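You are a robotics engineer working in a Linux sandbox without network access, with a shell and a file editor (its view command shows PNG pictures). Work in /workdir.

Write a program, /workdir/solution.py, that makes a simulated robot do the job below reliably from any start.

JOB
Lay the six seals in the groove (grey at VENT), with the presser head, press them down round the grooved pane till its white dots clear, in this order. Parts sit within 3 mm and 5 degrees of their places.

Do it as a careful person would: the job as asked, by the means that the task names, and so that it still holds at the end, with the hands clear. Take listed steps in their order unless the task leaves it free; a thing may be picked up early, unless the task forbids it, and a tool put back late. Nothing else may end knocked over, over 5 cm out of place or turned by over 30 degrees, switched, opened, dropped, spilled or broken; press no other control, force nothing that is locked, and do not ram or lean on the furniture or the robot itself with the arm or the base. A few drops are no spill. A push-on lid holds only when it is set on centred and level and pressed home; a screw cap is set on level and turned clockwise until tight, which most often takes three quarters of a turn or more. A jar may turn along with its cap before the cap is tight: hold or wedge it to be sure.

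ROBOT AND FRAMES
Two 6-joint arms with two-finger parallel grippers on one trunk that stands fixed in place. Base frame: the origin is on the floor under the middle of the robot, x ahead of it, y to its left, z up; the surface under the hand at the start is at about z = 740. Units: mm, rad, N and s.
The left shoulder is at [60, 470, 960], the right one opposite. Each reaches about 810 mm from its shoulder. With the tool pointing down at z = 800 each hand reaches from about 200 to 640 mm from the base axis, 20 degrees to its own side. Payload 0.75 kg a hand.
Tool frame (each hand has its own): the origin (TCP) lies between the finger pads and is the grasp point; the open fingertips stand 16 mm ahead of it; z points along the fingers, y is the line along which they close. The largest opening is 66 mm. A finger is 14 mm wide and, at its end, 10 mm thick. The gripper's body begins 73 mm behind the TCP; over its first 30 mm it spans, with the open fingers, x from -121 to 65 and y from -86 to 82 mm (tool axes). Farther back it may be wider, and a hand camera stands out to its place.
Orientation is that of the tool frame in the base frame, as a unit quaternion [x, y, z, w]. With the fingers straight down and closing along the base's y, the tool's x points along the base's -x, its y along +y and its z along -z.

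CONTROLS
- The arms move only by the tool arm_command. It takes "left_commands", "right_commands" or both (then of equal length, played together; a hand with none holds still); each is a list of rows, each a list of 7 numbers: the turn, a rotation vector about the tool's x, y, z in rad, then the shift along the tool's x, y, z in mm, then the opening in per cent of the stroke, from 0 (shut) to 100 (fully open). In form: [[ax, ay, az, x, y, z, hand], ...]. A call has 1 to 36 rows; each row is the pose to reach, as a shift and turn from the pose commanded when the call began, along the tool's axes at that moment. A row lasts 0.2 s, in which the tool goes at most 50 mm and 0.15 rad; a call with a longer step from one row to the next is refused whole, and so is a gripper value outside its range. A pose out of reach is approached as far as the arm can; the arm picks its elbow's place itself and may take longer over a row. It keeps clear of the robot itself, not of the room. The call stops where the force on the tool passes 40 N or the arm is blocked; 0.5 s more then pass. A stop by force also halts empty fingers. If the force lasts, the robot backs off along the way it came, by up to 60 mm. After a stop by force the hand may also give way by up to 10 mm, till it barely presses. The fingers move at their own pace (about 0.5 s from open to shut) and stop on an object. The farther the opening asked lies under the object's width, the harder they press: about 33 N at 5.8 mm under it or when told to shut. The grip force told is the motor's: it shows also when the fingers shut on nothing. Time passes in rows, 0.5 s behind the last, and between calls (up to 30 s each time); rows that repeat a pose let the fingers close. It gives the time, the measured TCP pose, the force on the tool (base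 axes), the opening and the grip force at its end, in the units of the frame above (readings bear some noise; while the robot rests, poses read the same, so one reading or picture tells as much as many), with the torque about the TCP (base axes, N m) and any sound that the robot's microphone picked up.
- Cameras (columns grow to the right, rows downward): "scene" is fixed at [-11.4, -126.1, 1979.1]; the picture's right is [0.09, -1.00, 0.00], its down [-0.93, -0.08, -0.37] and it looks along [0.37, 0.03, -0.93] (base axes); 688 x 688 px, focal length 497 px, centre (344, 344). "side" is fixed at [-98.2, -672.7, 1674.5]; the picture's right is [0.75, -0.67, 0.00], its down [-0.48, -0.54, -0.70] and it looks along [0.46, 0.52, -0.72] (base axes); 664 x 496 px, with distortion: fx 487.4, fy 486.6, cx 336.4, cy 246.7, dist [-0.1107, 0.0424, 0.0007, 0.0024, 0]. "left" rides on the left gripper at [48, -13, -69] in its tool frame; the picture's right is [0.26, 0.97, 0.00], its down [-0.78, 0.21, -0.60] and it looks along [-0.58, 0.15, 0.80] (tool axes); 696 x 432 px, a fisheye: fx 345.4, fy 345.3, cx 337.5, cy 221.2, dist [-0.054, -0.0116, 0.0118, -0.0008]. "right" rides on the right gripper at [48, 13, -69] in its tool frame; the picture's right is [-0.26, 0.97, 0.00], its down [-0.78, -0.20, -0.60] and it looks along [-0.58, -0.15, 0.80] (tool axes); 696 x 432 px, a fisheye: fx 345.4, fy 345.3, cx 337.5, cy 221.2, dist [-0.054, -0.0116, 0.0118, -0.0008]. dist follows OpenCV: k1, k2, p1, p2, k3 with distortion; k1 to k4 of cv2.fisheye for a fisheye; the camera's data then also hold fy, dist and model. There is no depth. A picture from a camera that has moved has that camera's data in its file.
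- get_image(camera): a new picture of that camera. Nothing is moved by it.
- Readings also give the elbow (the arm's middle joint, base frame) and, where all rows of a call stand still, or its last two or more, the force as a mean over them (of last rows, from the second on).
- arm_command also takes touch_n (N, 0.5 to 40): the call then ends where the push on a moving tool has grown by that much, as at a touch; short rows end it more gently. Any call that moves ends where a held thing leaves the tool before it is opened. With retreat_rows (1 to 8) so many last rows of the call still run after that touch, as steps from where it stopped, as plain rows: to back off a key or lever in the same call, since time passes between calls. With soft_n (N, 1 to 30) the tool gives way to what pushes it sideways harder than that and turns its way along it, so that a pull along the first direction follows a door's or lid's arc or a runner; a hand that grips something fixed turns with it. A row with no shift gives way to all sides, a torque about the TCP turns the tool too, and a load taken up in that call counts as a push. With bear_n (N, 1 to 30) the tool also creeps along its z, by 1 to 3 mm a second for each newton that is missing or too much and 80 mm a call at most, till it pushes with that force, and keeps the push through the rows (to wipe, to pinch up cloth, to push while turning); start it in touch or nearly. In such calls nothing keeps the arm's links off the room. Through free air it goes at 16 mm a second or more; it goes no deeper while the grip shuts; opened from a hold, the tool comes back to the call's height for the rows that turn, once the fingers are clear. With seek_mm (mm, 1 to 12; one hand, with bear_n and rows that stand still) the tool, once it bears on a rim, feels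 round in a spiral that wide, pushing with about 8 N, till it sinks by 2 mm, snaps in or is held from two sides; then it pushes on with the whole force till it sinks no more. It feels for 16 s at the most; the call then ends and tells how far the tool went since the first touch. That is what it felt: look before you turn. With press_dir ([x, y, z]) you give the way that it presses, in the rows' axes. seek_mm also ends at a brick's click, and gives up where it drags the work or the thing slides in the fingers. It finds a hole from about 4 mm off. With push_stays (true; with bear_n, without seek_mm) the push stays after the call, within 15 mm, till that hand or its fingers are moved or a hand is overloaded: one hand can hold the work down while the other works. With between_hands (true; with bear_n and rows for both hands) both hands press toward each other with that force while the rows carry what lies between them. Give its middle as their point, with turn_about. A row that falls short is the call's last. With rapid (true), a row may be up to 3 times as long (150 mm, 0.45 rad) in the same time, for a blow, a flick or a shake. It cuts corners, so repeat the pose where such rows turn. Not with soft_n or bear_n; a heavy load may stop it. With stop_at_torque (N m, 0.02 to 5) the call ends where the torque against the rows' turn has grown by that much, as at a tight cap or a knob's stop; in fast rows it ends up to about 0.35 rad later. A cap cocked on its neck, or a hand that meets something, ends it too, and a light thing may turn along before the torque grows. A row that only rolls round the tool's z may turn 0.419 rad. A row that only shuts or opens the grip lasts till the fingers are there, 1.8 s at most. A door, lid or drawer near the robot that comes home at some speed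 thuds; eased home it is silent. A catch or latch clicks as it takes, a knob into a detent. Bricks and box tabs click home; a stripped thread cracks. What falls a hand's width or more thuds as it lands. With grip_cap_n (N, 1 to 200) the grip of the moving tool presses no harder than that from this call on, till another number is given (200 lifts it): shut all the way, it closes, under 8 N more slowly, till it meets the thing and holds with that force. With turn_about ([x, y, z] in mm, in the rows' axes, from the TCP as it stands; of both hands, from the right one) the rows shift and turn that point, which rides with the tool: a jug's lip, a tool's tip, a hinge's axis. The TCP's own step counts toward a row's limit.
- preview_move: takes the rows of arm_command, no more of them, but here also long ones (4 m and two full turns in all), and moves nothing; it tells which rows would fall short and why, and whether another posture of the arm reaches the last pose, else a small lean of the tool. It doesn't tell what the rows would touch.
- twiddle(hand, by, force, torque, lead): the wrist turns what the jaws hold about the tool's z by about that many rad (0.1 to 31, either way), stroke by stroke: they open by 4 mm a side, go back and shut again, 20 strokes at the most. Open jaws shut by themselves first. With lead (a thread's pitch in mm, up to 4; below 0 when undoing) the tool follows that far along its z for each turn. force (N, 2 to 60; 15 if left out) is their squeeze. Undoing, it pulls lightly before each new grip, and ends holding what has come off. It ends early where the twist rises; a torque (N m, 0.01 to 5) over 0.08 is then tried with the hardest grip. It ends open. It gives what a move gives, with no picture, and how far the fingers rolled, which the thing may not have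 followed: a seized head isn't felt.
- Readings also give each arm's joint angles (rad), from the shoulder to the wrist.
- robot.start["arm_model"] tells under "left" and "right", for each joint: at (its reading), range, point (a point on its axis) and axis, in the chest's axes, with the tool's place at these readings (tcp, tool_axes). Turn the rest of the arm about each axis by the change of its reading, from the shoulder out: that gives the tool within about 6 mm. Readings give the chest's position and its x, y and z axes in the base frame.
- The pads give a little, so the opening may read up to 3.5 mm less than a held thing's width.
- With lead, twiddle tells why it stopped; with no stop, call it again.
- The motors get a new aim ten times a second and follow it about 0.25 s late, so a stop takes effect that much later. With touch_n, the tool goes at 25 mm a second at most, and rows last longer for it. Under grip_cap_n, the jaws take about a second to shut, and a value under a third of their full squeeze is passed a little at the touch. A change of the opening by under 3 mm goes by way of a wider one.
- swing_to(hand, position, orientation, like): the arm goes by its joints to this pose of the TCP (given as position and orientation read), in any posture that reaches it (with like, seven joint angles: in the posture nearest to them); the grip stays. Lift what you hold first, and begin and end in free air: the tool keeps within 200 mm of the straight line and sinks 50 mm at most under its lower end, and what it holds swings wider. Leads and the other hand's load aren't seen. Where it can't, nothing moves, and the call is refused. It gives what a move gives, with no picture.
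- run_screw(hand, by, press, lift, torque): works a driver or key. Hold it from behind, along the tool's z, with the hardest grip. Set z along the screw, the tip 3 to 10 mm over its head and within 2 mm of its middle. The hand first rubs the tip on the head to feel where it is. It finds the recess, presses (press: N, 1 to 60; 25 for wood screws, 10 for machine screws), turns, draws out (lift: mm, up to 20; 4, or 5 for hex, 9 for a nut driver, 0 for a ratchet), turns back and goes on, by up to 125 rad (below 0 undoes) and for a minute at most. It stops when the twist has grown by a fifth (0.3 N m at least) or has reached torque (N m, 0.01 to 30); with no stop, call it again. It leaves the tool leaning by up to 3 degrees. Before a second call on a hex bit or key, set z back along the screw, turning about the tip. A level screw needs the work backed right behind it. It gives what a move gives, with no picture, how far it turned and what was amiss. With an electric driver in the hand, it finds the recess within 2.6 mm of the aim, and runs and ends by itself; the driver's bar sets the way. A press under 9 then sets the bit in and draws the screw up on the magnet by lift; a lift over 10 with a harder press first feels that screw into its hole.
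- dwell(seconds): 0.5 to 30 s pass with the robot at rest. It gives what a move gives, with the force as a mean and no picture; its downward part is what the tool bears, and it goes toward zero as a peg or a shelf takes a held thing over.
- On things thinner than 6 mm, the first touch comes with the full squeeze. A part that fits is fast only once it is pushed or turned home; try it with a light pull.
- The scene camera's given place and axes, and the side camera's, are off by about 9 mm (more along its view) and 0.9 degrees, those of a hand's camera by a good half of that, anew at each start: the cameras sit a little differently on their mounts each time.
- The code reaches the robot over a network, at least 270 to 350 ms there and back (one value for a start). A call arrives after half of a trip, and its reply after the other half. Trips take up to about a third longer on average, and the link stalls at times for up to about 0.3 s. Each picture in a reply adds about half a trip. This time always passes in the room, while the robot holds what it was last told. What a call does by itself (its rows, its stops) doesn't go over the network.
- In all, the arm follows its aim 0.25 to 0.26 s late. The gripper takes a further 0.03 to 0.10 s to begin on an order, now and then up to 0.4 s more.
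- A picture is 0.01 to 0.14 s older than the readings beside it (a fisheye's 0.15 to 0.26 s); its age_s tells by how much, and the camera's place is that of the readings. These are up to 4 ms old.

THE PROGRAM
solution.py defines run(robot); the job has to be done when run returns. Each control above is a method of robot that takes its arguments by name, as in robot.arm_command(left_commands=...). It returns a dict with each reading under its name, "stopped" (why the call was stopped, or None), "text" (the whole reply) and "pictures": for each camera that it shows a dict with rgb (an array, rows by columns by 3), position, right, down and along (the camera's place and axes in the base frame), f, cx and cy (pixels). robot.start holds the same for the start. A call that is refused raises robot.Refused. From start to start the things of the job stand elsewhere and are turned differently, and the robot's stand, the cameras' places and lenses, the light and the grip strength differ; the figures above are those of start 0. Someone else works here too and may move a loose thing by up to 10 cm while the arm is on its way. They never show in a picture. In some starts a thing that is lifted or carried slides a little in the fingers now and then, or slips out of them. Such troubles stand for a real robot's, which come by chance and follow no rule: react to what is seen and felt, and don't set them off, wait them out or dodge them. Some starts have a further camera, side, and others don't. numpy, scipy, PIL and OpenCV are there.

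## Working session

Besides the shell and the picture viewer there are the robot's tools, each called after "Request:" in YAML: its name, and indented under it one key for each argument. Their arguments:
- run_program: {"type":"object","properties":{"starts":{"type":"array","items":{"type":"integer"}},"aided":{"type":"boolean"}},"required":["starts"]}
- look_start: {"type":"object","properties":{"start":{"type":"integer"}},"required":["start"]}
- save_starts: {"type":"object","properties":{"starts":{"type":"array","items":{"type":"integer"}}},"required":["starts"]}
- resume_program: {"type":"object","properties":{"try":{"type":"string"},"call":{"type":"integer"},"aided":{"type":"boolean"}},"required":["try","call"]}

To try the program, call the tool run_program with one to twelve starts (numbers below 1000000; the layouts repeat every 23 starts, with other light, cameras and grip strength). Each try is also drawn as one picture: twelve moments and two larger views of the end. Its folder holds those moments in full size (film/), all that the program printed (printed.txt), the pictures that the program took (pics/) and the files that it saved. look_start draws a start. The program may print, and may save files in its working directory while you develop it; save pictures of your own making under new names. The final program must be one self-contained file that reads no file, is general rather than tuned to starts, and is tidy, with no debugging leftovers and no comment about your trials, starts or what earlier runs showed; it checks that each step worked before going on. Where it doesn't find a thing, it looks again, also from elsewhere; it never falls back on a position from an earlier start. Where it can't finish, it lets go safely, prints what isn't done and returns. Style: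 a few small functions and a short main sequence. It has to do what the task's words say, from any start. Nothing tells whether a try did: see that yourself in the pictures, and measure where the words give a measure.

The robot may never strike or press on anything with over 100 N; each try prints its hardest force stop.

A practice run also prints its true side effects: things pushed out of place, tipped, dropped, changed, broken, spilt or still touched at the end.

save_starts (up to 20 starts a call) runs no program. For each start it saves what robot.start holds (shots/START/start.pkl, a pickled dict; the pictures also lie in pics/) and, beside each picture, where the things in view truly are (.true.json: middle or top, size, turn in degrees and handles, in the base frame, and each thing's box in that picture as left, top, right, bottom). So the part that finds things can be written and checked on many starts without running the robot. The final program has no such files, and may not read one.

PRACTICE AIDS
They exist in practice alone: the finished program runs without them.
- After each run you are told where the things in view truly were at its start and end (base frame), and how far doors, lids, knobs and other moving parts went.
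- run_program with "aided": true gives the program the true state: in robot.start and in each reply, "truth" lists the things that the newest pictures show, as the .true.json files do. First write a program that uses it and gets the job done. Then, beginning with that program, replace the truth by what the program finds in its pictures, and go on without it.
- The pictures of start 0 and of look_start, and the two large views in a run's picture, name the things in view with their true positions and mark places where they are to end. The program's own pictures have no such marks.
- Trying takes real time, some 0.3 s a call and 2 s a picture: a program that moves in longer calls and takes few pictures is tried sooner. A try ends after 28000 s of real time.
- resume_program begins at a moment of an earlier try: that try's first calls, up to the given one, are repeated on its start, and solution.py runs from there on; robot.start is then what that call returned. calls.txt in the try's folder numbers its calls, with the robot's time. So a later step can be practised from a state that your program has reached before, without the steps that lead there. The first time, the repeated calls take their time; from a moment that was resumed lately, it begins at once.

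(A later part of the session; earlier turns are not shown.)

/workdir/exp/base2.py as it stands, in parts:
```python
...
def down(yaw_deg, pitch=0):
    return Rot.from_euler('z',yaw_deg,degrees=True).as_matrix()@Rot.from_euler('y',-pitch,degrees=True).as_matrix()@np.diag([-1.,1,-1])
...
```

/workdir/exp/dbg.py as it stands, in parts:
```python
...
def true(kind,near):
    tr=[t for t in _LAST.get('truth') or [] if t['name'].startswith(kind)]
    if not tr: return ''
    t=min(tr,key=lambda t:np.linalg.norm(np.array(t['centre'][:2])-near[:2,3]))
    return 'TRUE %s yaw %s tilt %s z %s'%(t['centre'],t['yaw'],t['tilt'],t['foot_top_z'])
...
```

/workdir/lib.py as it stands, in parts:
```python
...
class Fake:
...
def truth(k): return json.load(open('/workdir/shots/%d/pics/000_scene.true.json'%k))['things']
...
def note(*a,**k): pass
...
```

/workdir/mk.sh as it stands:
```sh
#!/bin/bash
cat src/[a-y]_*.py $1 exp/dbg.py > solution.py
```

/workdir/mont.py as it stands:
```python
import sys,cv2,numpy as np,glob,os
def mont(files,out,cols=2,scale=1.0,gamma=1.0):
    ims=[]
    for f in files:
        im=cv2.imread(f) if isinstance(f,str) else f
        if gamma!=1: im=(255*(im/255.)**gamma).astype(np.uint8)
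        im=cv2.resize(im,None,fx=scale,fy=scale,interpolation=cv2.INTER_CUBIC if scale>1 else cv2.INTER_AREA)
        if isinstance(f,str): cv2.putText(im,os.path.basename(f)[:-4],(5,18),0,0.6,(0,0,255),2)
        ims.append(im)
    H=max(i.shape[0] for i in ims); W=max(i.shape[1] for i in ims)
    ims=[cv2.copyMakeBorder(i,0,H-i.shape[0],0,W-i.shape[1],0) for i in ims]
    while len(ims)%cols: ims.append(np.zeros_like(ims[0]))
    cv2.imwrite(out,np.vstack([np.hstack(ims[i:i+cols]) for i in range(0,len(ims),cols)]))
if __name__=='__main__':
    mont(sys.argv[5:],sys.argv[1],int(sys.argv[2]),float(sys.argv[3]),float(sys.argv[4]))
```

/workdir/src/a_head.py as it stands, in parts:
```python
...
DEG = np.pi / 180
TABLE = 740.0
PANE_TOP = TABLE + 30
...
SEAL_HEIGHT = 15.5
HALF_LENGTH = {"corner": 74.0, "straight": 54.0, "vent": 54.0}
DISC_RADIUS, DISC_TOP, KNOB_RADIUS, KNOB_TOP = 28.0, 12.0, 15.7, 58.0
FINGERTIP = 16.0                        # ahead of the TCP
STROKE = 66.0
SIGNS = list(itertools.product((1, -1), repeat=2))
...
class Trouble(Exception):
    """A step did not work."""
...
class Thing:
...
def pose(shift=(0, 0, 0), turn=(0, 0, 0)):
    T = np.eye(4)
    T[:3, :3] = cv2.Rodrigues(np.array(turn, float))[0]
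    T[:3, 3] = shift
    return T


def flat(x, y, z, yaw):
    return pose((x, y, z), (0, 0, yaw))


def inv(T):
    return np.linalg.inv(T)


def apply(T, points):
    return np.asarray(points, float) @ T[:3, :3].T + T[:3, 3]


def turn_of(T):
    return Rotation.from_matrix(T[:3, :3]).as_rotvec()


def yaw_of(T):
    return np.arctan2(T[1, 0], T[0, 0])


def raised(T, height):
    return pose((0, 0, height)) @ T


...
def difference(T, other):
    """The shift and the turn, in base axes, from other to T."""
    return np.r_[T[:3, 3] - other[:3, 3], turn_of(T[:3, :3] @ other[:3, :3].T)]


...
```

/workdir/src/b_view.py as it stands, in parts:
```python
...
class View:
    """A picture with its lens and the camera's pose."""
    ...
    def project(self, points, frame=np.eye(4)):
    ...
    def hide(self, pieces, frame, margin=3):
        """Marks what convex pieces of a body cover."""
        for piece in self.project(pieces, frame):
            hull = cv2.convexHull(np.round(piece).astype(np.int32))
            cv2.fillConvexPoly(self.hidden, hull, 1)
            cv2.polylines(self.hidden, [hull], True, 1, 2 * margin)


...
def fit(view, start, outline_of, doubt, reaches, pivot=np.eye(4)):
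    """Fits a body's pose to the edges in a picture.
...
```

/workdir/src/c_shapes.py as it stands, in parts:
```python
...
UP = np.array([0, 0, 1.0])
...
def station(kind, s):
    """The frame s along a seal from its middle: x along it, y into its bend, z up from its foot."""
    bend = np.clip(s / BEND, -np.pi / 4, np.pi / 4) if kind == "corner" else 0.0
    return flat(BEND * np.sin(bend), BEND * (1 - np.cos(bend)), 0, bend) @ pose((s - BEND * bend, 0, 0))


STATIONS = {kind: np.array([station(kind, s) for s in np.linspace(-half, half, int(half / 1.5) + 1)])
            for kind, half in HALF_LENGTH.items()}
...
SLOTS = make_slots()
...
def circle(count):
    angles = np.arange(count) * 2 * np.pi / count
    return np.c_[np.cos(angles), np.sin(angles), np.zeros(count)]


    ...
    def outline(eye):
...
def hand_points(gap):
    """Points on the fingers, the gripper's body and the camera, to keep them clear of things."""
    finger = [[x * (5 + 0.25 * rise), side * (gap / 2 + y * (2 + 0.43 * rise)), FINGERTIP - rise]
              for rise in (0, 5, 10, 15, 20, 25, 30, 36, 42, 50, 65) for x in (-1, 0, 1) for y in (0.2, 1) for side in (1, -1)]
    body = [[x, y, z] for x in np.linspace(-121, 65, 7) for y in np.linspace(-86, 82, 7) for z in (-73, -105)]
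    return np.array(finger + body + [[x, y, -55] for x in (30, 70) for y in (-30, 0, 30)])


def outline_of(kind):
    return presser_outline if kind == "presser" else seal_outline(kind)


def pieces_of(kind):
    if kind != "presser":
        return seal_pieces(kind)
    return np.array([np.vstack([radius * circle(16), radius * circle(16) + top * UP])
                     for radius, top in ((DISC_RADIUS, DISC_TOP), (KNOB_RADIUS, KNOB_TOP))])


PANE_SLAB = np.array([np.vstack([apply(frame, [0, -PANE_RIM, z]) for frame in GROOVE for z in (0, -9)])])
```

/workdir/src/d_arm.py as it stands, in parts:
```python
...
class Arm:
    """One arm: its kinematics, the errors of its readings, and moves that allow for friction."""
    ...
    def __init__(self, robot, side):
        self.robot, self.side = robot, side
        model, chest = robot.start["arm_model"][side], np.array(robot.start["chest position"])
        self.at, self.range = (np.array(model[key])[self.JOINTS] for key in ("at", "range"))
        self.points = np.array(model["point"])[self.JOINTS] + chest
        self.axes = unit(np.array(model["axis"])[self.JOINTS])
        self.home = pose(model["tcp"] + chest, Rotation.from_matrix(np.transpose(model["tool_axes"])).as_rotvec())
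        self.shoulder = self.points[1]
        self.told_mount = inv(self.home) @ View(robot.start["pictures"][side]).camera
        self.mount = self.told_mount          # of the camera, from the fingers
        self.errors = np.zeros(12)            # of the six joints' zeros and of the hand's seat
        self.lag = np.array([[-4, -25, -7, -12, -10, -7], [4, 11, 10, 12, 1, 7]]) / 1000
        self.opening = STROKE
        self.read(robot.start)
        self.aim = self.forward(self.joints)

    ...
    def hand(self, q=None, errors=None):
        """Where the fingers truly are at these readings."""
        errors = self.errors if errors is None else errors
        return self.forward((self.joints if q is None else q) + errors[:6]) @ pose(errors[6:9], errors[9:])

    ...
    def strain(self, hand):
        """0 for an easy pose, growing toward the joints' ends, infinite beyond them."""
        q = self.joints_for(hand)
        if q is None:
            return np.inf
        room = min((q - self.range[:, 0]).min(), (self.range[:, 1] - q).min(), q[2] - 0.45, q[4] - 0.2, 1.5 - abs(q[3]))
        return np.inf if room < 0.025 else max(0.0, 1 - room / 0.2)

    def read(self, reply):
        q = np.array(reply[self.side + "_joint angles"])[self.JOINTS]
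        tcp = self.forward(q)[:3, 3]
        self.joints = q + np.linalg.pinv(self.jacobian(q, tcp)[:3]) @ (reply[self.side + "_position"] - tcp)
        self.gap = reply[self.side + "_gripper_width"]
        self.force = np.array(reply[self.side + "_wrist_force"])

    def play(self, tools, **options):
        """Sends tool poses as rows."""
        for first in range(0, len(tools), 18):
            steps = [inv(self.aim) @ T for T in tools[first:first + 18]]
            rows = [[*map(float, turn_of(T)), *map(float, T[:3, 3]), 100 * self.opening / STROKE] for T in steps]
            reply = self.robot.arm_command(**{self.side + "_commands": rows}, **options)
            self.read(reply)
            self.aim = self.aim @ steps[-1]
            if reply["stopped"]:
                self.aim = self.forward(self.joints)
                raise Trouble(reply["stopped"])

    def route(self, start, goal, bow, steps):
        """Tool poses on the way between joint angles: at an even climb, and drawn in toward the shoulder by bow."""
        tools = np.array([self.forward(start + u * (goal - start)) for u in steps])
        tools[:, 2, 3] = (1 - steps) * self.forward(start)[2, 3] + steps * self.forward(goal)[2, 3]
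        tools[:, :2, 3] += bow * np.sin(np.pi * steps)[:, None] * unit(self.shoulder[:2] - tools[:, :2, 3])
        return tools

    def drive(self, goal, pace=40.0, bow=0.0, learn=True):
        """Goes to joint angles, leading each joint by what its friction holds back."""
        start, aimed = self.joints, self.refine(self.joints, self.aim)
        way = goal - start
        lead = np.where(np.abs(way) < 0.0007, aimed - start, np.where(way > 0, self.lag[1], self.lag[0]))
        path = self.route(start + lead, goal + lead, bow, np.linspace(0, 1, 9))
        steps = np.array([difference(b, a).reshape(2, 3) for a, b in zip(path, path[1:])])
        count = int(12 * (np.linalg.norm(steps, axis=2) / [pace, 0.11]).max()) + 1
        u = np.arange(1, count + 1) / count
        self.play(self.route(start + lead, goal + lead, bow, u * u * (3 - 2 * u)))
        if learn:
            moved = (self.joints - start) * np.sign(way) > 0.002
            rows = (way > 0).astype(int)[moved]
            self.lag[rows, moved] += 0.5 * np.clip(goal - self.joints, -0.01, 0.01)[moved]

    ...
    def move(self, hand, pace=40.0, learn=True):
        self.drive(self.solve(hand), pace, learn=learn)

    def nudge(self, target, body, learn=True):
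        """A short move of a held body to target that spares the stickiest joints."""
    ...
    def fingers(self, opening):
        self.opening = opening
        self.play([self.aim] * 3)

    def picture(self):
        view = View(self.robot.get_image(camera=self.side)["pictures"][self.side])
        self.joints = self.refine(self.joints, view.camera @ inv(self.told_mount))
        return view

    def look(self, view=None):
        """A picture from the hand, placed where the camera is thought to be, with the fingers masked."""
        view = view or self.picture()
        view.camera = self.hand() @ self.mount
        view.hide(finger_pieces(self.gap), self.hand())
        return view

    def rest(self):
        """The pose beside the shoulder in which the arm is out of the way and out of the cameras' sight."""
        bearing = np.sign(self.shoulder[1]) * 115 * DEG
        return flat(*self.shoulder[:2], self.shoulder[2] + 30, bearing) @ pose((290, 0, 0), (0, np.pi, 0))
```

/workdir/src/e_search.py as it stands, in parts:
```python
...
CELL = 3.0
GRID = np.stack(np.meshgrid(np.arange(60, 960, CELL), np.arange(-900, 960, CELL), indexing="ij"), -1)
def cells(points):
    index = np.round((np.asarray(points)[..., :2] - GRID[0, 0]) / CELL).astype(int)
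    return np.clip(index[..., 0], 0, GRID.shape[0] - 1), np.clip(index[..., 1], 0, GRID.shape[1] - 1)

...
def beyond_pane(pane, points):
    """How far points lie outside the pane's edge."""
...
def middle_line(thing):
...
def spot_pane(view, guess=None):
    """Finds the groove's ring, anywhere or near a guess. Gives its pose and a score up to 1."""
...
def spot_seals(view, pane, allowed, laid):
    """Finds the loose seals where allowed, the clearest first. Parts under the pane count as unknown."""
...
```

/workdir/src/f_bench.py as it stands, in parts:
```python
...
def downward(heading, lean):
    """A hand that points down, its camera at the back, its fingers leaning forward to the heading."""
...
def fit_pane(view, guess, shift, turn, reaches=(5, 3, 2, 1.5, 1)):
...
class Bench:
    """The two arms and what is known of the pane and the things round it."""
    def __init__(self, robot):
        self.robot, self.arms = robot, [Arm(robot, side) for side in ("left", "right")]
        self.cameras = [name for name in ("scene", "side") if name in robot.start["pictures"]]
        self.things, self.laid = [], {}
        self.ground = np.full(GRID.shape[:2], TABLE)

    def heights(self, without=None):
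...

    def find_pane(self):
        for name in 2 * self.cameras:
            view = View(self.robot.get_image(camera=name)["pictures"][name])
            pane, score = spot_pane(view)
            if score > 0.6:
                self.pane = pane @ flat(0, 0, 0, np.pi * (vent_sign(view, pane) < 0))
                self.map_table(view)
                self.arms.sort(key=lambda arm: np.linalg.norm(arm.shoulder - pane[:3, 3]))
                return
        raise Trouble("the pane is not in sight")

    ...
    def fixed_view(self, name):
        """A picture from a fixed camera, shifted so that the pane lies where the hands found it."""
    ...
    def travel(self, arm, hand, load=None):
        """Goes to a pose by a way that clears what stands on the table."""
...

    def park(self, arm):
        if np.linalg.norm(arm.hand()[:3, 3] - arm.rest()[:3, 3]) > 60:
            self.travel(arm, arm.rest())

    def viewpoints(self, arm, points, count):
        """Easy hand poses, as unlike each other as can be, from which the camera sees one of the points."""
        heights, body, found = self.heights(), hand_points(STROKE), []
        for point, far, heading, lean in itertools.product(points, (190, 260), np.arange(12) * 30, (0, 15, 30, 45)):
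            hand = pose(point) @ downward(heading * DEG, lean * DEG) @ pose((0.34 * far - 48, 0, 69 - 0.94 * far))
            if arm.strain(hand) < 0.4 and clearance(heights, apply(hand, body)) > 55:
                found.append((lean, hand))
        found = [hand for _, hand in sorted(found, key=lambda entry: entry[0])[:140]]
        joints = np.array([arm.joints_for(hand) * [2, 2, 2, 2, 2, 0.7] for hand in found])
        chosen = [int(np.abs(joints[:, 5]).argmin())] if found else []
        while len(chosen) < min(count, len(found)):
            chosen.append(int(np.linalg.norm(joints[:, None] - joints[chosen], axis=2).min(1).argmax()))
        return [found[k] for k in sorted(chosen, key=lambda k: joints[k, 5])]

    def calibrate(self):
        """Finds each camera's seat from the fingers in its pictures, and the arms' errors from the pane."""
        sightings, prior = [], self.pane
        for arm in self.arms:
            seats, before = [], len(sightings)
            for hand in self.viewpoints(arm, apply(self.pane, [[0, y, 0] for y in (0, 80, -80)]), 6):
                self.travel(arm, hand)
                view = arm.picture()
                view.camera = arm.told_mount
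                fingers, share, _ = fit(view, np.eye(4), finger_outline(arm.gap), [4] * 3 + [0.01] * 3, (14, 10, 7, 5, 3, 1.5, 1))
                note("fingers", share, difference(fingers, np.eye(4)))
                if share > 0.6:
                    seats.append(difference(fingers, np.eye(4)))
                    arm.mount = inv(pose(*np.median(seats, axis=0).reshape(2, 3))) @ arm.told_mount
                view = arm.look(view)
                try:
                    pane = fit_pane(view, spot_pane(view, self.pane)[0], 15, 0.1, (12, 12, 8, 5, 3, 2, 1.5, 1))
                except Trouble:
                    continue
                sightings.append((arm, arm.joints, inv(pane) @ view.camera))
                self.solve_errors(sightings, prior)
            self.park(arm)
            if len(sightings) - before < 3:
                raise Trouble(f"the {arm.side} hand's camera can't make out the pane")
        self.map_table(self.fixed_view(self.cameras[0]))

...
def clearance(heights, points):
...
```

```bash
cd /workdir; cut -c1-230 runs/008_start14/out.txt
```

```text
#2 t8     drive l [-63. 731. 984.] bow 0 err [-0.2 -1.4 -5.7] [-0.3 -1.2 -0.4] way [-2285  -268   340     0   -84  -279] dq [-14  10  10  17  -7 -25] lag [ 10 -35   0 -17  -3  18] F [-3  6  0] w 65.90
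#6 t23     drive r [ -63. -731.  977.] bow 0 err [ -0.2   1.3 -13.4] [ 1.5 -0.9  0.1] way [-2982  -814  1064     0  -266  -973] dq [ -4  28  18   3 -17  -6] lag [  0 -53  -8  -3   7  -1] F [ -3 -10   2] w 66.00
#11 t43     drive l [508. 322. 856.] bow 0 err [ 0.8 -1.6 -0.8] [-0.3 -0.   0.2] way [ 2282  1098 -1149   118   542 -2852] dq [ 0  5 -7  6  0  3] lag [ 4  6  0  1  1 -5] F [-12   3   1] w 65.90
#12 t43  fingers 0.82 [ 1.47 -2.86 -1.15 -0.   -0.01  0.02]
#12 t43 [v1] pane 0.87 254 [-3.92 16.22  1.49 -0.09  0.    0.13]
#12 t43  solve [0.11] [444.74 339.37] [ 0.46  0.11  0.25 -4.48  0.86  0.67] [0. 0. 0. 0. 0. 0.]
#14 t52     drive l [398. 474. 933.] bow 0 err [ 1.8 -2.9  4.3] [-0.  -0.9 -0.3] way [-435 -962 1223  225 -861 1504] dq [  8 -11  -2   4  -4   0] lag [ -7 -19   7   0  -3   7] F [12  2  1] w 65.90
#15 t52  fingers 1.00 [ 1.49 -2.79 -1.23 -0.   -0.01  0.02]
#15 t52 [v2] pane 1.00 344 [ 1.85 -1.79  0.25 -0.01  0.    0.  ]
#15 t52  solve [0.27 0.34] [447.44 341.97] [ 0.35  0.2   0.05 -5.05  0.93 -0.11] [0. 0. 0. 0. 0. 0.]
#16 t57     drive l [424. 256. 879.] bow 0 err [ 0.6  3.3 -1. ] [ 0.8 -0.2 -0.2] way [ 700  400 -380 -282   77 1388] dq [ -1   0   3 -16   0   3] lag [ 5  8 -7  4  1  4] F [-10   7   0] w 65.90
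#17 t57  fingers 0.92 [ 1.5  -2.79 -1.23 -0.   -0.01  0.02]
#17 t57 [v3] pane 0.97 242 [ 0.06  1.39  0.97 -0.   -0.01 -0.  ]
#17 t57  solve [0.52 1.15 0.87] [446.74 340.5 ] [ 0.49  0.03  0.37 -4.76  0.97  0.46] [0. 0. 0. 0. 0. 0.]
#18 t62     drive l [370. 322. 860.] bow 0 err [ 1.2 -1.7  3.8] [ 0.1 -0.7 -0.5] way [  63 -346  721 -856 -704 1338] dq [  6  -8  -2 -13   5   6] lag [ -2 -16   8   6 -10   0] F [ 9 -6 -3] w 65.90
#19 t62  fingers 0.98 [ 1.5  -2.78 -1.24 -0.   -0.01  0.02]
#19 t62 [v4] pane 0.97 304 [ 5.05  3.17  0.96 -0.    0.   -0.01]
#19 t62  solve [0.61 1.23 0.88 1.05] [446.81 340.81] [ 0.47 -0.01  0.22 -4.78  1.21  0.41] [0. 0. 0. 0. 0. 0.]
#21 t73     drive l [481. 171. 927.] bow 0 err [ 0.8  0.4 -2. ] [ 0.4 -0.1  0.1] way [   47   821 -1691   775  1433  1362] dq [ 1  6 -3 -7  1  3] lag [ 0  3 -2  9  1  0] F [-7  6  0] w 65.90
#22 t73  fingers 0.92 [ 1.47 -2.83 -1.15 -0.   -0.01  0.02]
#22 t73 [v5] pane 0.98 327 [-1.97  2.13  1.16  0.   -0.    0.  ]
#22 t73  solve [0.85 1.27 0.82 0.99 0.78] [447.27 340.65] [ 0.48  0.1   0.13 -4.76  1.22  0.45] [0. 0. 0. 0. 0. 0.]
#23 t77     drive l [473. 383. 944.] bow 0 err [-0.2 -1.  -1.1] [-0.1  0.1 -0. ] way [-453 -588  908  107 -565   83] dq [ 1  2  0  3 -1  0] lag [ -4 -23   7   3  -7   1] F [14 -2  1] w 65.90
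#24 t77  fingers 0.88 [ 1.49 -2.8  -1.2  -0.   -0.01  0.02]
#24 t77 [v6] pane 0.90 290 [-0.86  1.61 -0.36 -0.    0.    0.  ]
#24 t77  solve [0.59 1.23 0.78 0.95 0.89 0.92] [447.42 340.95] [ 0.47  0.1   0.06 -4.79  1.28  0.37] [0. 0. 0. 0. 0. 0.]
#26 t87     drive l [-61. 733. 983.] bow 0 err [ 1.8  0.1 -7.2] [-0.6 -1.5 -0.1] way [-2214  -452   402     4    48 -2825] dq [ -8  18   7  20  -3 -15] lag [  4 -40   0 -16   4  12] F [-4 10  0] w 65.90
#31 t107     drive r [449. 111. 867.] bow 0 err [0.4 2.3 1.9] [ 0.7  0.2 -0.2] way [ 2856  1212 -1338   658  -428 -1018] dq [ 0  4 -9 12 -3 -1] lag [ 4  7  2 -1 -2 -3] F [-13 -16   2] w 66.00
#32 t107  fingers 0.94 [ 1.04 -1.64 -1.83  0.01  0.   -0.  ]
#32 t107 [v7] pane 0.88 378 [-4.95  4.7  -4.97 -0.02  0.04  0.04]
#32 t107  solve [0.59 1.23 0.77 0.95 0.89 0.91 0.17] [446.48 338.16] [ 0.88  0.1   0.06 -4.79  1.28  0.36] [ 0.18  0.37 -0.3   0.68 -1.34 -2.48]
#33 t112     drive r [373. 129. 864.] bow 0 err [ 0.9 -0.1 -1.1] [-0.4 -0.4  0.4] way [ 254 -244  472 -784 -453 1201] dq [ -1   4  -4  -1   3 -12] lag [  5 -34   9 -11  -7  19] F [10 18 -4] w 66.00
#34 t112  fingers 0.98 [ 1.05 -1.64 -1.87  0.01  0.   -0.  ]
#34 t112 [v8] pane 0.89 355 [ 2.38  2.21  0.37  0.   -0.    0.03]
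#34 t112  solve [0.59 1.23 0.77 0.95 0.89 0.9  0.57 0.55] [446.44 338.02] [ 0.9   0.1   0.05 -4.79  1.28  0.35] [ 0.27  0.27 -0.02  0.85 -1.6  -2.6 ]
#39 t134     drive r [ -60. -731.  980.] bow 0 err [ 2.2  2.1 -9.6] [ 1.1 -1.   0.2] way [-3110 -1004   860    97   925  -117] dq [-1 15 18  7 -9 -7] lag [ -1 -47 -11  -2  10   3] F [ -4 -10   1] w 66.00
#39 t134  Traceback (most recent call last):
  File "solution.py", line 832, in run
    try: _run(Spy(robot))
         ~~~~^^^^^^^^^^^^
  File "solution.py", line 791, in run
    bench.calibrate()
    ~~~~~~~~~~~~~~~^^
  File "solution.py", line 768, in calibrate
    raise Trouble(f"the {arm.side} hand's camera can't make out the pane")
<run_path>.Trouble: the right hand's camera can't make out the pane
```

```bash
cd /workdir; export OMP_NUM_THREADS=1 OPENBLAS_NUM_THREADS=1; 
python - <<'E'
s=open('/workdir/src/f_bench.py').read()
s=s.replace("(190, 260), np.arange(12) * 30, (0, 15, 30, 45)","(190, 260, 330), np.arange(12) * 30, (0, 15, 30, 45)")
s=s.replace('''            if arm.strain(hand) < 0.4 and clearance(heights, apply(hand, body)) > 55:
                found.append((lean, hand))''','''            if arm.strain(hand) < 0.4 and clearance(heights, apply(hand, body)) > 55:
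                found.append((lean + far / 4, hand))''')
s=s.replace("[:140]","[:120]").replace("for y in (0, 80, -80)]), 6)","for y in (0, 60, -60, 120, -120)]), 5)").replace("len(sightings) - before < 3","len(sightings) - before < 2")
old=s[s.index("    def park(self, arm)"):s.index("    def viewpoints")]
s=s.replace(old,'''    def park(self, arm):
        """Folds an arm and turns it away from the pane, out of the way and out of the cameras' sight."""
        toward = self.pane[:2, 3] - arm.shoulder[:2]
        bearing = np.arctan2(toward[1], toward[0]) + np.sign(arm.shoulder[1]) * 115 * DEG
        rest = flat(*arm.shoulder[:2], arm.shoulder[2] + 30, bearing) @ pose((290, 0, 0)) @ downward(0, 0)
        if np.linalg.norm(arm.hand()[:3, 3] - rest[:3, 3]) > 120:
            self.travel(arm, rest)

''')
s=s.replace('''        self.things, self.laid = [], {}
''','''        self.things, self.laid = [], {}
        self.pane = flat(*np.mean([arm.hand()[:2, 3] for arm in self.arms], axis=0), PANE_TOP, 0)
''')
s=s.replace('''    def find_pane(self):
''','''    def find_pane(self):
        for arm in self.arms:
            self.park(arm)
''')
s=s.replace('''        self.pane = flat(*np.mean([arm.hand()[:2, 3] for arm in self.arms], axis=0), PANE_TOP, 0)
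''','''        self.pane = spot_pane(View(robot.start["pictures"]["scene"]))[0]
''')
open('/workdir/src/f_bench.py','w').write(s)
s=open('/workdir/src/d_arm.py').read()
s=s[:s.index("\n    def rest(self)")]
s=s.replace('''        count = int(12 * (np.linalg.norm(steps, axis=2) / [pace, 0.11]).max()) + 1
        u = np.arange(1, count + 1) / count
        self.play(self.route(start + lead, goal + lead, bow, u * u * (3 - 2 * u)))''','''        count = int(8 * (np.linalg.norm(steps, axis=2) / [pace, 0.13]).max()) + 1
        speeds = np.ones(count) if count < 3 else np.r_[0.3, 0.7, np.ones(count - 2), 0.6, 0.3, 0.1]
        self.play(self.route(start + lead, goal + lead, bow, np.cumsum(speeds) / speeds.sum()))''')
s=s.replace("range(0, len(tools), 18)","range(0, len(tools), 22)").replace("tools[first:first + 18]","tools[first:first + 22]")
s=s.replace('''        self.told_mount = inv(self.home) @ View(robot.start["pictures"][side]).camera
''','''        self.lens = View(robot.start["pictures"][side])
        self.told_mount = inv(self.home) @ self.lens.camera
''')
s=s.replace('''    def picture(self):''','''    def sees(self, point):
        """Whether a point in the hand's frame lies below the picture's upper edge."""
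        return self.lens.project([point], self.lens.camera @ inv(self.mount))[0, 1] > 14

    def picture(self):''')
open('/workdir/src/d_arm.py','w').write(s)
E
cat > src/g_plan.py <<'E'
# ---------------------------------------------------------------- planning

@dataclass
class Plan:
    cost: float
    arm: Arm
    grip: np.ndarray        # the hand in the thing's frame
    gap: float              # the opening with which the fingers go round it
    target: np.ndarray


def seal_grip(kind, s, heading, lean):
    tips = station(kind, s) @ pose((0, 0, 7.5 + 3 * abs(np.sin(lean)))) @ downward(heading, lean)
    return tips @ pose((0, 0, -FINGERTIP))


def grips(arm, kind, exact):
    """Ways to hold a thing, with their costs. For exact work the camera must see a seal's near end."""
    found = []
    if kind == "presser":
        for heading, lean in itertools.product(np.arange(0, 360, 15) * DEG, np.arange(0, 46, 9) * DEG):
            tips = pose((0, 0, DISC_TOP + 2 + 12 * np.sin(lean))) @ downward(heading, lean)
            found.append((1.5 * lean, tips @ pose((0, 0, -FINGERTIP))))
        return sorted(found, key=lambda entry: entry[0])
    half = HALF_LENGTH[kind]
    for s, heading, lean in itertools.product(np.arange(6 - half, half - 5, 4), (0, np.pi), np.array([0, 12, 24, 35, -12, -24]) * DEG):
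        grip = seal_grip(kind, s, heading, lean)
        near_end = apply(inv(grip) @ station(kind, -half * np.cos(heading)), SEAL_HEIGHT * UP)
        if not exact or (abs(s) < 42 and arm.sees(near_end)):
            found.append((abs(s) / 25 + abs(lean) * (1.5 if lean > 0 else 2.5), grip))
    return sorted(found, key=lambda entry: entry[0])


def effort(arm, hand, heights, kind):
    """The cost of having the open hand at a pose, and the widest opening that has room there."""
    for extra, cost in ((28, 0), (18, 0.3), (8, 1.5)):
        gap = extra + (2 * KNOB_RADIUS if kind == "presser" else 12)
        if clearance(heights, apply(hand, hand_points(gap))) > 1:
            return cost + 2 * arm.strain(hand) ** 2, gap - 4 * (extra > 8)
    return np.inf, 0


def usable(arm, kind, places, choices, heights, most):
    """The cheapest of the grips that work at one of the places: (cost, grip, gap, place)."""
    found = []
    for cost, grip in choices:
        if len(found) >= most and cost >= found[most - 1][0]:
            break
        (extra, gap), place = min(((effort(arm, place @ grip, heights, kind), place) for place in places),
                                  key=lambda entry: entry[0][0])
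        if extra < np.inf:
            found = sorted(found + [(cost + extra, grip, gap, place)], key=lambda entry: entry[0])
    return found[:most]


def plan_move(arm, thing, holds, heights):
    """The best way to take a thing, among holds that are known to work at their targets; or None."""
    found = usable(arm, thing.kind, [thing.pose], [entry[:2] for entry in holds], heights, 1)
    if not found:
        return None
    cost, grip, gap, _ = found[0]
    return Plan(cost, arm, grip, gap, next(entry[3] for entry in holds if entry[1] is grip))


def free_places(bench, thing, heights):
    """Places on the bare table for a thing, those in easiest reach of both arms first."""
    room = CELL * cv2.distanceTransform((bench.allowed & (heights <= TABLE)).astype(np.uint8), cv2.DIST_L2, 5)
    spots = GRID[::7, ::7][room[::7, ::7] > 25]
    reach = np.max([np.linalg.norm(spots - arm.shoulder[:2], axis=1) for arm in bench.arms], axis=0)
    if np.linalg.norm(thing.pose[:3, 3] - bench.arms[0].shoulder) < 560:
        reach = np.linalg.norm(spots - thing.pose[:2, 3], axis=1)
    for spot, yaw in itertools.product(spots[np.argsort(reach)[:120]], np.arange(0, 360, 30) * DEG):
        place = Thing(thing.kind, flat(*spot, TABLE, yaw))
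        if thing.kind == "presser":
            if room[cells(spot)] > DISC_RADIUS + 22:
                yield place
        elif room[cells(middle_line(place))].min() > 24:
            yield place


def choose(bench, thing, arm, targets, exact):
    """Plans the next move that brings a thing toward one of the targets, where arm is to set it down."""
    heights = bench.heights(thing)
    holds = usable(arm, thing.kind, targets, grips(arm, thing.kind, exact), heights, 60)
    direct = plan_move(arm, thing, holds, heights)
    if direct and direct.cost < 4.5:
        return direct
    options = [direct] if direct else []
    for first in bench.arms:
        takes = usable(first, thing.kind, [thing.pose], grips(first, thing.kind, False), heights, 10)
        tries = 0
        for place in free_places(bench, thing, heights) if takes else ():
            there = usable(first, thing.kind, [place.pose], [entry[:2] for entry in takes], heights, 1)
            onward = there and plan_move(arm, place, holds[:24], heights)
            if onward:
                cost, grip, _, _ = there[0]
                gap = next(entry[2] for entry in takes if entry[1] is grip)
                options.append(Plan(3 + 0.5 * cost + onward.cost, first, grip, gap, place.pose))
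                tries += 1
                if tries == 12:
                    break
    return min(options, key=lambda plan: plan.cost, default=None)


def slot_targets(bench, index):
    kind, slot = SLOTS[index]
    return [bench.pane @ slot @ flat(0, 0, 0, yaw) for yaw in ((0,) if kind == "corner" else (0, np.pi))]
E
cat > t_plan.py <<'E'
from lib import *
def bench_from_truth(k):
    b=Bench.__new__(Bench); r=Fake(k); b.robot=r; b.arms=[Arm(r,s) for s in ('left','right')]; b.things=[]; b.laid={}
    for t in truth(k):
        kind=t['name'].split()[0]
        if kind=='grooved': b.pane=flat(*t['centre'][:2],PANE_TOP,0)
        elif kind=='presser': b.things.append(Thing(kind,flat(*t['centre'][:2],TABLE,0)))
        elif kind!='seal': b.things.append(Thing(kind,flat(*t['centre'][:2],TABLE,t['yaw']*DEG)@pose((0,SG*16.5*(kind=='corner'),0))@flat(0,0,0,np.pi*(SG>0))))
    local=GRID-b.pane[:2,3]
    hoses=(local[...,0]>110)&(local[...,0]<215)&(abs(local[...,1])<70)
    cov=(local[...,0]>240)&(abs(local[...,1])<225)
    b.ground=TABLE+np.minimum(3*CELL*cv2.distanceTransform(cov.astype(np.uint8),cv2.DIST_L2,5),280)+20*hoses
    b.ground[beyond_pane(b.pane,GRID)<1.5]=PANE_TOP
    b.allowed=(local[...,0]>-180)&(local[...,1]>-590)&~cov&~hoses
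    return b
SG=-1
def desc(p,thing):
    tips=p.grip@pose((0,0,16))
    return '%s c%.1f x%d lean%d gap%d'%(p.arm.side[0],p.cost,tips[0,3],np.arcsin(-p.grip[2,0])/DEG*-1,p.gap)
if __name__=='__main__':
  for k in map(int,sys.argv[1:]):
    b=bench_from_truth(k); t0=time.time(); out=[]
    for i,(kind,slot) in enumerate(SLOTS):
        for rep in range(3):
            tg=slot_targets(b,i)
            P=[(choose(b,t,b.arms[0],tg,True),t) for t in b.things if t.kind==kind]
            P=[e for e in P if e[0]]
            if not P: out.append('%d NONE(%d)'%(i,len([t for t in b.things if t.kind==kind]))); break
            p,t=min(P,key=lambda e:e[0].cost); t.pose=p.target
            if any(p.target is x for x in tg):
                out.append('%d:%s'%(i,desc(p,t))); b.things.remove(t); b.laid[i]=t; break
            out.append('stage(%d,%d) %s'%(*p.target[:2,3],desc(p,t)))
    print(k,'%.0fs'%(time.time()-t0),' | '.join(out),flush=True)
E
cat > p4.py <<'E'
from lib import *
import t_plan
v=View(pickle.load(open('runs/007_start4/parked.pkl','rb'))['scene']['pictures']['scene'])
pane=spot_pane(v)[0]
for s in spot_seals(v,pane,np.linalg.norm(GRID-pane[:2,3],axis=2)<400,[])[:4]: print(s.kind,s.pose[:2,3],yaw_of(s.pose)/DEG)
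print([(t['centre'],t['yaw']) for t in truth(4)][:4])
E
python p4.py; (timeout 500 python t_plan.py 0 1 2 > /tmp/a.txt &  timeout 500 python t_plan.py 6 8 14; wait; cat /tmp/a.txt)
```

```text
corner [540. 585.] 92.0
corner [519.  69.] 132.0
corner [291. 105.] -112.00000000000001
corner [303. 498.] -44.00000000000002
[([526.0, 41.0, 748.0], -46.0), ([531.0, 570.0, 748.0], -83.0), ([325.0, 495.0, 748.0], 137.0), ([320.0, 82.0, 748.0], 72.0)]
6 14s 0:l c0.0 x0 lean0 gap36 | 1:l c0.0 x0 lean0 gap36 | stage(333,3) l c3.5 x0 lean-35 gap36 | 2:l c0.0 x0 lean0 gap36 | 3 NONE(1) | stage(312,3) r c3.3 x0 lean0 gap36 | 4:l c0.3 x-8 lean0 gap36 | 5:l c0.3 x-8 lean0 gap36
8 9s 0:l c0.0 x0 lean0 gap36 | 1:l c0.0 x0 lean0 gap36 | 2:l c0.5 x0 lean0 gap36 | stage(312,3) r c3.7 x11 lean-35 gap36 | 3:l c0.0 x0 lean0 gap36 | stage(312,3) r c3.2 x0 lean0 gap36 | 4:l c0.2 x-4 lean0 gap36 | 5:l c0.2 x4 lean0 gap36
14 9s 0:l c0.0 x0 lean0 gap36 | 1:l c0.0 x0 lean0 gap36 | 2:l c0.6 x0 lean-12 gap36 | 3:l c1.4 x-34 lean0 gap36 | stage(312,3) r c3.3 x0 lean0 gap36 | 4:l c0.3 x-8 lean0 gap36 | 5:l c0.3 x-8 lean0 gap36
0 4s 0:l c0.0 x0 lean0 gap36 | 1:l c0.0 x0 lean0 gap36 | 2:l c1.1 x-27 lean0 gap36 | 3:l c1.9 x3 lean24 gap36 | stage(312,3) r c3.3 x0 lean0 gap36 | 4:l c0.3 x-8 lean0 gap36 | 5:l c0.3 x-8 lean0 gap36
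1 3s 0:l c0.0 x0 lean0 gap36 | 1:l c0.0 x0 lean0 gap36 | 2:l c0.6 x0 lean11 gap36 | 3:l c1.0 x0 lean24 gap36 | stage(312,3) r c3.3 x0 lean0 gap36 | 4:l c0.3 x-8 lean0 gap36 | 5:l c0.3 x-8 lean0 gap36
2 3s 0:l c0.0 x0 lean0 gap36 | 1:l c0.0 x0 lean0 gap36 | 2:l c0.8 x-19 lean0 gap36 | 3:l c1.1 x0 lean-12 gap36 | 4:l c0.5 x3 lean-12 gap36 | 5:l c0.2 x-4 lean0 gap36
```

```bash
cd /workdir; export OMP_NUM_THREADS=1 OPENBLAS_NUM_THREADS=1; sed -i 's/^SG=-1/SG=1/' t_plan.py; (timeout 500 python t_plan.py 0 1 2 3 4 5 6 7 8 9 10 11 > /tmp/a.txt &  timeout 500 python t_plan.py 12 13 14 15 16 17 18 19 20 21 22 >/tmp/b.txt; wait; cat /tmp/a.txt /tmp/b.txt | sed 's/ gap36//g; s/ lean0//g; s/:l / /g')
```

```text
0 6s 0 c0.0 x0 | 1 c0.0 x0 | 2 c0.9 x0 lean-24 | 3 c0.9 x15 gap26 | stage(312,3) r c3.3 x0 | 4 c0.3 x-8 | 5 c0.3 x-8
1 5s 0 c0.0 x0 | 1 c0.0 x0 | 2 c0.6 x0 lean-24 | 3 c1.7 x-27 lean-12 | stage(312,3) r c3.3 x0 | 4 c0.3 x-8 | 5 c0.3 x-8
2 9s 0 c0.0 x0 | 1 c0.0 x0 | 2 c0.0 x0 | 3 c2.5 x27 lean-12 | 4 c0.5 x-3 lean-12 | 5 c0.2 x-4
3 9s 0 c0.0 x0 | 1 c2.0 x-27 lean-24 | 2 c0.0 x0 | stage(312,3) r c3.0 x0 | 3 c0.0 x0 | stage(312,3) r c3.2 x0 | 4 c0.2 x-4 | 5 c0.2 x-4
4 3s 0 c0.0 x0 | 1 c0.0 x0 | 2 c0.0 x0 | 3 c1.3 x23 lean-12 | 4 c2.3 x0 lean-35 | 5 c0.2 x-4
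5 36s 0 c0.0 x0 | 1 c1.7 x-23 lean-24 | 2 c0.4 x0 lean-12 | stage(333,3) r c3.4 x0 lean-24 | 3 c0.0 x0 | stage(312,3) r c3.3 x0 | 4 c0.3 x-8 | 5 c0.3 x-8
6 13s 0 c0.0 x0 | 1 c0.0 x0 | 2 c1.4 x-7 lean-35 | stage(459,465) l c4.3 x-55 | 3 c0.0 x0 | stage(312,3) r c3.3 x0 | 4 c0.3 x-8 | 5 c0.3 x-8
7 12s 0 c0.0 x0 | 1 c1.7 x-30 lean-12 | stage(312,3) r c3.0 x0 | 2 c0.0 x0 | stage(459,402) l c4.0 x-44 | 3 c0.0 x0 | 4 c1.3 x0 lean-35 | 5 c0.3 x-8
8 7s 0 c0.0 x0 | 1 c0.0 x0 | 2 c0.0 x0 | stage(333,3) r c3.5 x0 lean-35 | 3 c0.0 x0 | stage(312,3) r c3.2 x0 | 4 c0.2 x-4 | 5 c0.2 x-4
9 3s 0 c0.0 x0 | 1 c0.0 x0 | 2 c0.6 x0 lean-12 | 3 c0.6 x15 | 4 c0.5 x-3 lean-12 | 5 c0.3 x-8
10 14s 0 c0.0 x0 | 1 c1.7 x-23 lean-24 | 2 c0.7 x-15 | stage(375,3) l c3.9 x23 lean-24 | 3 c0.0 x0 | stage(312,3) r c3.3 x0 | 4 c0.3 x-8 | 5 c0.3 x8
11 2s 0 c0.0 x0 | 1 c0.0 x0 | 2 c0.0 x0 | 3 c0.1 x0 | 4 c0.6 x-3 lean-12 | 5 c0.3 x-8
12 6s 0 c0.0 x0 | 1 c1.7 x-23 lean-24 | 2 c0.0 x0 | 3 c0.6 x-15 | stage(312,3) r c3.2 x0 | 4 c0.2 x-4 | 5 c0.2 x-4
13 6s 0 c0.0 x0 | 1 c0.0 x0 | 2 c0.1 x0 | 3 c0.5 x-3 gap26 | stage(228,3) r c3.3 x0 | 4 c0.3 x-8 | 5 c0.3 x-8
14 6s 0 c0.0 x0 | 1 c0.0 x0 | 2 c0.5 x0 lean11 | 3 c0.6 x7 gap26 | stage(312,3) r c3.3 x0 | 4 c0.3 x-8 | 5 c0.3 x-8
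15 5s 0 c0.0 x0 | 1 c0.0 x0 | 2 c0.8 x11 gap26 | 3 c0.8 x-3 gap26 | 4 c0.3 x0 lean-12 | 5 c0.2 x-4
16 11s 0 c0.0 x0 | 1 c0.0 x0 | 2 c1.1 x27 | stage(312,3) r c3.5 x0 lean-35 | 3 c0.0 x0 | 4 c0.5 x3 lean-12 | 5 c0.2 x-4
17 22s 0 c0.0 x0 | 1 c1.7 x-30 lean-12 | 2 c0.0 x0 | stage(312,3) r c4.5 x30 lean-35 | 3 c0.0 x0 | stage(312,3) r c3.2 x0 | 4 c0.2 x-4 | 5 c0.2 x-4
18 2s 0 c0.0 x0 | 1 c0.0 x0 | 2 c0.0 x0 | 3 c0.0 x0 | 4 c0.9 x0 lean-35 | 5 c0.3 x8
19 9s 0 c0.0 x0 | 1 c0.0 x0 | 2 c0.3 x7 | 3 c2.8 x-7 lean24 | 4 c0.9 x0 lean-35 | 5 c0.2 x-4
20 3s 0 c0.0 x0 | 1 c0.0 x0 | 2 c0.0 x0 | 3 c0.0 x0 | 4 c0.5 x3 lean-12 | 5 c0.3 x-8
21 3s 0 c0.0 x0 | 1 c0.0 x0 | 2 c0.0 x0 | 3 c0.5 x11 | 4 c0.3 x-8 | 5 c0.3 x-8
22 19s 0 c0.0 x0 | 1 c1.7 x-23 lean-24 | 2 c1.2 x3 lean-12 | stage(312,3) r c3.3 x0 lean-24 | 3 c0.0 x0 | stage(312,3) r c3.2 x0 | 4 c0.2 x-4 | 5 c0.2 x-4
```

```bash
cd /workdir; export OMP_NUM_THREADS=1 OPENBLAS_NUM_THREADS=1; 
cat > src/h_skills.py <<'E'
# ---------------------------------------------------------------- measuring with a hand's camera

def best_fit(view, kind, starts, doubt, reaches, pivot=np.eye(4)):
    """The fit, from several starts, that matches the most of a thing's outline."""
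    fits = [fit(view, start, outline_of(kind), doubt, reaches, pivot) for start in starts]
    return max(fits, key=lambda entry: entry[1] * entry[2])


def mask_others(bench, view, thing):
    for other in [*bench.things, *bench.laid.values()]:
        if other is not thing:
            view.hide(pieces_of(other.kind), other.pose)


def slid(kind, s):
    """A seal moved by s along its own line."""
    return station(kind, s)


def measure(bench, view, thing, wide):
    """Fits a loose thing's pose near where it is thought to be."""
    if thing.pose[2, 3] < TABLE + 12:
        view.hide(PANE_SLAB, bench.pane)
    if thing.kind == "presser":
        starts, doubt = [thing.pose], [8, 8, 2, 0.01, 0.01, 1e-4]
    else:
        starts, doubt = [thing.pose @ station(thing.kind, s) for s in ((0, -5, 5) if wide else (0,))], [6, 6, 1.5, 0.01, 0.01, 0.1]
    found, share, count = best_fit(view, thing.kind, starts, doubt, (7, 5, 3, 2, 1.5) if wide else (4, 3, 2, 1))
    note("measure", thing.kind, share, count, difference(found, thing.pose), apply(found, [0, 16.5 * (thing.kind == "corner"), 0]), true(thing.kind, found), view=view, items=[(found, outline_of(thing.kind))])
    if share < 0.5 or count < 18:
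        raise Trouble(f"the {thing.kind} is not where it was")
    thing.pose = found


def inspect(bench, plan, thing):
    """Looks at a thing from above its grip, and finds it anew."""
    arm, hand = plan.arm, thing.pose @ plan.grip
    heights, body = bench.heights(), hand_points(STROKE)
    stands = [raised(hand @ pose((x, 0, -back)), up) for x, back, up in ((30, 100, 0), (30, 70, 20), (10, 100, 0), (30, 30, 60), (0, 20, 60))]
    arm.opening = STROKE
    bench.travel(arm, min(stands, key=lambda T: max(arm.strain(T), 0.5) + 9 * (clearance(heights, apply(T, body)) < 20)))
    view = arm.look()
    near = np.linalg.norm(GRID - thing.pose[:2, 3], axis=2) < 190
    seen = [other for other in bench.spot(view, near) if other.kind == thing.kind]
    note("spot", [(t.kind, t.pose[:3, 3].round(), round(getattr(t, "score", 0))) for t in seen])
    seen = min(seen, key=lambda other: np.linalg.norm(centre(other) - centre(thing)), default=None)
    if seen is None or np.linalg.norm(centre(seen) - centre(thing)) > 40:
        raise Trouble(f"the {thing.kind} is not where it was")
    if thing.kind == "presser":
        seen.pose[:3, :3] = thing.pose[:3, :3]
    thing.pose = seen.pose
    measure(bench, view, thing, True)


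def centre(thing):
    return thing.pose[:3, 3] if thing.kind == "presser" else middle_line(thing).mean(0)


def measure_held(arm, view, thing, held, search):
    """Fits the pose, in the hand, of the thing between the fingers."""
    hand, pivot = arm.hand(), inv(held) @ pose((0, 0, FINGERTIP - 4))
    starts = [hand @ held]
    if search and thing.kind != "presser":
        starts += [hand @ held @ station(thing.kind, s) for s in (-8, -4, 4, 8)]
        starts += [hand @ held @ pivot @ pose((0, 0, z), (0, tilt, 0)) @ inv(pivot) for z, tilt in ((3, 0), (0, 0.07), (0, -0.07))]
    found, share, count = best_fit(view, thing.kind, starts, [3, 0.7, 2, 0.012, 0.05, 0.03], (3, 2, 1, 0.7), pivot)
    d = difference(inv(hand) @ found @ pivot, held @ pivot)
    note("held", share, count, d[:3], d[3:] / DEG, view=view, items=[(found, outline_of(thing.kind))])
    if share < 0.45 or count < 12:
        raise Trouble(f"the {thing.kind} is not as it was in the fingers")
    return inv(hand) @ found


# ---------------------------------------------------------------- taking and setting down

def settle(arm, hand, within=1.0):
    for _ in range(3):
        arm.move(hand, 8)
        if np.abs(difference(arm.hand(), hand)[:3]).max() < within:
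            return


def way_out(bench, thing):
    """The shortest shift that brings a seal out from under the pane's edge."""
    line = middle_line(thing)
    shifts = (far * way for far in range(0, 140, 4) for way in circle(24))
    return next(shift for shift in shifts if beyond_pane(bench.pane, line + shift).min() > 14)


def take(bench, plan, thing):
    """Grips a thing and lifts it. Gives its pose in the hand."""
    arm = plan.arm
    arm.opening = STROKE
    bench.travel(arm, raised(thing.pose @ plan.grip, 45 if thing.kind == "presser" else 32))
    measure(bench, arm.look(), thing, False)
    hand = thing.pose @ plan.grip
    arm.opening = plan.gap
    settle(arm, raised(hand, 26), 1.5)
    arm.move(hand, 8)
    if np.abs(difference(arm.hand(), hand)[:3]).max() > 1.2:
        settle(arm, hand)
    arm.fingers(0)
    width = 2 * KNOB_RADIUS if thing.kind == "presser" else 12
    note("gripped", arm.gap, difference(arm.hand(), hand)[:3])
    if not width - 4.5 < arm.gap < width + 3:
        raise Trouble(f"the fingers missed the {thing.kind}")
    miss = inv(arm.hand()) @ hand
    held = pose((miss[0, 3], 0, miss[2, 3]), (0, turn_of(miss)[1], 0)) @ inv(plan.grip)
    if thing.kind != "presser" and thing.pose[2, 3] < TABLE + 12:
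        shift = way_out(bench, thing)
        if shift.any():
            arm.move(pose(shift + 1.5 * UP) @ arm.hand(), 10)
    arm.move(raised(arm.hand(), TABLE + CARRY - thing.pose[2, 3]), 20)
    return held


def release(arm, gap):
    arm.fingers(gap)
    arm.move(raised(arm.hand(), 50), 15, learn=False)


def set_down(bench, plan, thing, held):
    """Stands a held thing on the table."""
    arm = plan.arm
    bench.travel(arm, raised(plan.target, CARRY) @ inv(held), (thing, held))
    held = measure_held(arm, arm.look(), thing, held, True)
    arm.move(raised(plan.target, 8) @ inv(held), 20)
    arm.move(raised(plan.target, -2) @ inv(held), 3, learn=False)
    thing.pose = plan.target
    release(arm, arm.gap + 14)


# ---------------------------------------------------------------- laying a seal

def sight(bench, arm, seal, held, pane, search=False):
    """One picture gives both the seal's pose in the hand and the pane's pose."""
    view = arm.look()
    for index, other in bench.laid.items():
        view.hide(pieces_of(other.kind), pane @ SLOTS[index][1])
    held = measure_held(arm, view, seal, held, search)
    view.hide(pieces_of(seal.kind), arm.hand() @ held)
    return held, fit_pane(view, pane, 2, 0.01)


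def offsets(kind, seal, place):
    """How far points along a seal lie from their places: along, across and above."""
    frames = STATIONS[kind][::6]
    return (inv(place @ frames) @ seal @ frames)[:, :3, 3]


def lay(bench, plan, seal, held):
    arm, slot = plan.arm, inv(bench.pane) @ plan.target
    bench.travel(arm, raised(plan.target, TABLE + CARRY - plan.target[2, 3]) @ inv(held), (seal, held))
    held, pane = sight(bench, arm, seal, held, bench.pane, True)
    arm.move(raised(pane @ slot, 19) @ inv(held), 10)
    for height, within in ((19, 1.2), (7, 0.6)):
        for attempt in range(6):
            held, pane = sight(bench, arm, seal, held, pane)
            off = offsets(seal.kind, arm.hand() @ held, raised(pane @ slot, height))
            note("OFF", height, off[[0, len(off) // 2, -1]].round(1).tolist(), true(seal.kind, arm.hand() @ held))
            if (np.abs(off).max(0) < [1.5 * within, within, 2]).all():
                break
            arm.nudge(raised(pane @ slot, height), held)
        if height == 19:
            arm.nudge(raised(pane @ slot, 7), held)
    for height in (2, -2):
        arm.nudge(raised(pane @ slot, height), held, learn=False)
        held, pane = sight(bench, arm, seal, held, pane)
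        off = offsets(seal.kind, arm.hand() @ held, pane @ slot)
        note("OFF down", height, off[[0, len(off) // 2, -1]].round(1).tolist(), true(seal.kind, arm.hand() @ held))
    seal.pose = plan.target
    release(arm, 24)
    arm.fingers(STROKE)
    view = arm.look()
    found, share, count = fit(view, pane @ slot, outline_of(seal.kind), [2, 2, 2, 0.02, 0.02, 0.03], (3, 2, 1, 0.7))
    for index, other in bench.laid.items():
        view.hide(pieces_of(other.kind), pane @ SLOTS[index][1])
    view.hide(pieces_of(seal.kind), found)
    pane = fit_pane(view, pane, 2, 0.01)
    off = offsets(seal.kind, found, pane @ slot)
    note("OFF after", share, count, off[[0, len(off) // 2, -1]].round(1).tolist(), true(seal.kind, found), view=view, items=[(found, outline_of(seal.kind))])


def bring(bench, thing, arm, targets, exact):
    """Makes the next move of a thing toward the targets. Gives the plan, and the grip if it ends in arm's hand."""
    plan, looked = choose(bench, thing, arm, targets, exact), None
    while plan and plan.arm is not looked:
        looked = plan.arm
        for other in bench.arms:
            if other is not looked:
                bench.park(other)
        inspect(bench, plan, thing)
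        plan = choose(bench, thing, arm, targets, exact)
    if not plan:
        raise Trouble(f"no way was found to take the {thing.kind}")
    note("PLAN", thing.kind, plan.arm.side, plan.cost, plan.grip[:3, 3].round(), "lean", np.arcsin(-plan.grip[2, 0]) / DEG, plan.gap, plan.target[:3, 3].round())
    held = take(bench, plan, thing)
    if any(plan.target is target for target in targets):
        return plan, held
    set_down(bench, plan, thing, held)
    return plan, None
E
python - <<'E'
s=open('/workdir/src/h_skills.py').read()
s=s.replace('''def slid(kind, s):
    """A seal moved by s along its own line."""
    return station(kind, s)


''','')
open('/workdir/src/h_skills.py','w').write(s)
E
sed -i 's/^STROKE = 66.0/STROKE = 66.0\nCARRY = 68.0                            # things are carried this high above the table/' src/a_head.py
cat > exp/e6.py <<'E'
def run(robot):
    bench=Bench(robot)
    bench.find_pane()
    bench.calibrate()
    bench.things=bench.spot(bench.fixed_view('scene'))
    note([(t.kind,t.pose[:3,3].round()) for t in bench.things])
    arm=bench.arms[0]
    for i,(kind,slot) in enumerate(SLOTS):
        tg=slot_targets(bench,i)
        loose=[t for t in bench.things if t.kind==kind]
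        seal=min(loose,key=lambda t:getattr(choose(bench,t,arm,tg,True),'cost',99))
        note('=== SLOT',i)
        for _ in range(3):
            plan,held=bring(bench,seal,arm,tg,True)
            if held is not None: break
        lay(bench,plan,seal,held)
        bench.things.remove(seal); bench.laid[i]=seal
    bench.park(arm)
E
./mk.sh exp/e6.py
```

```text
(no output)
```

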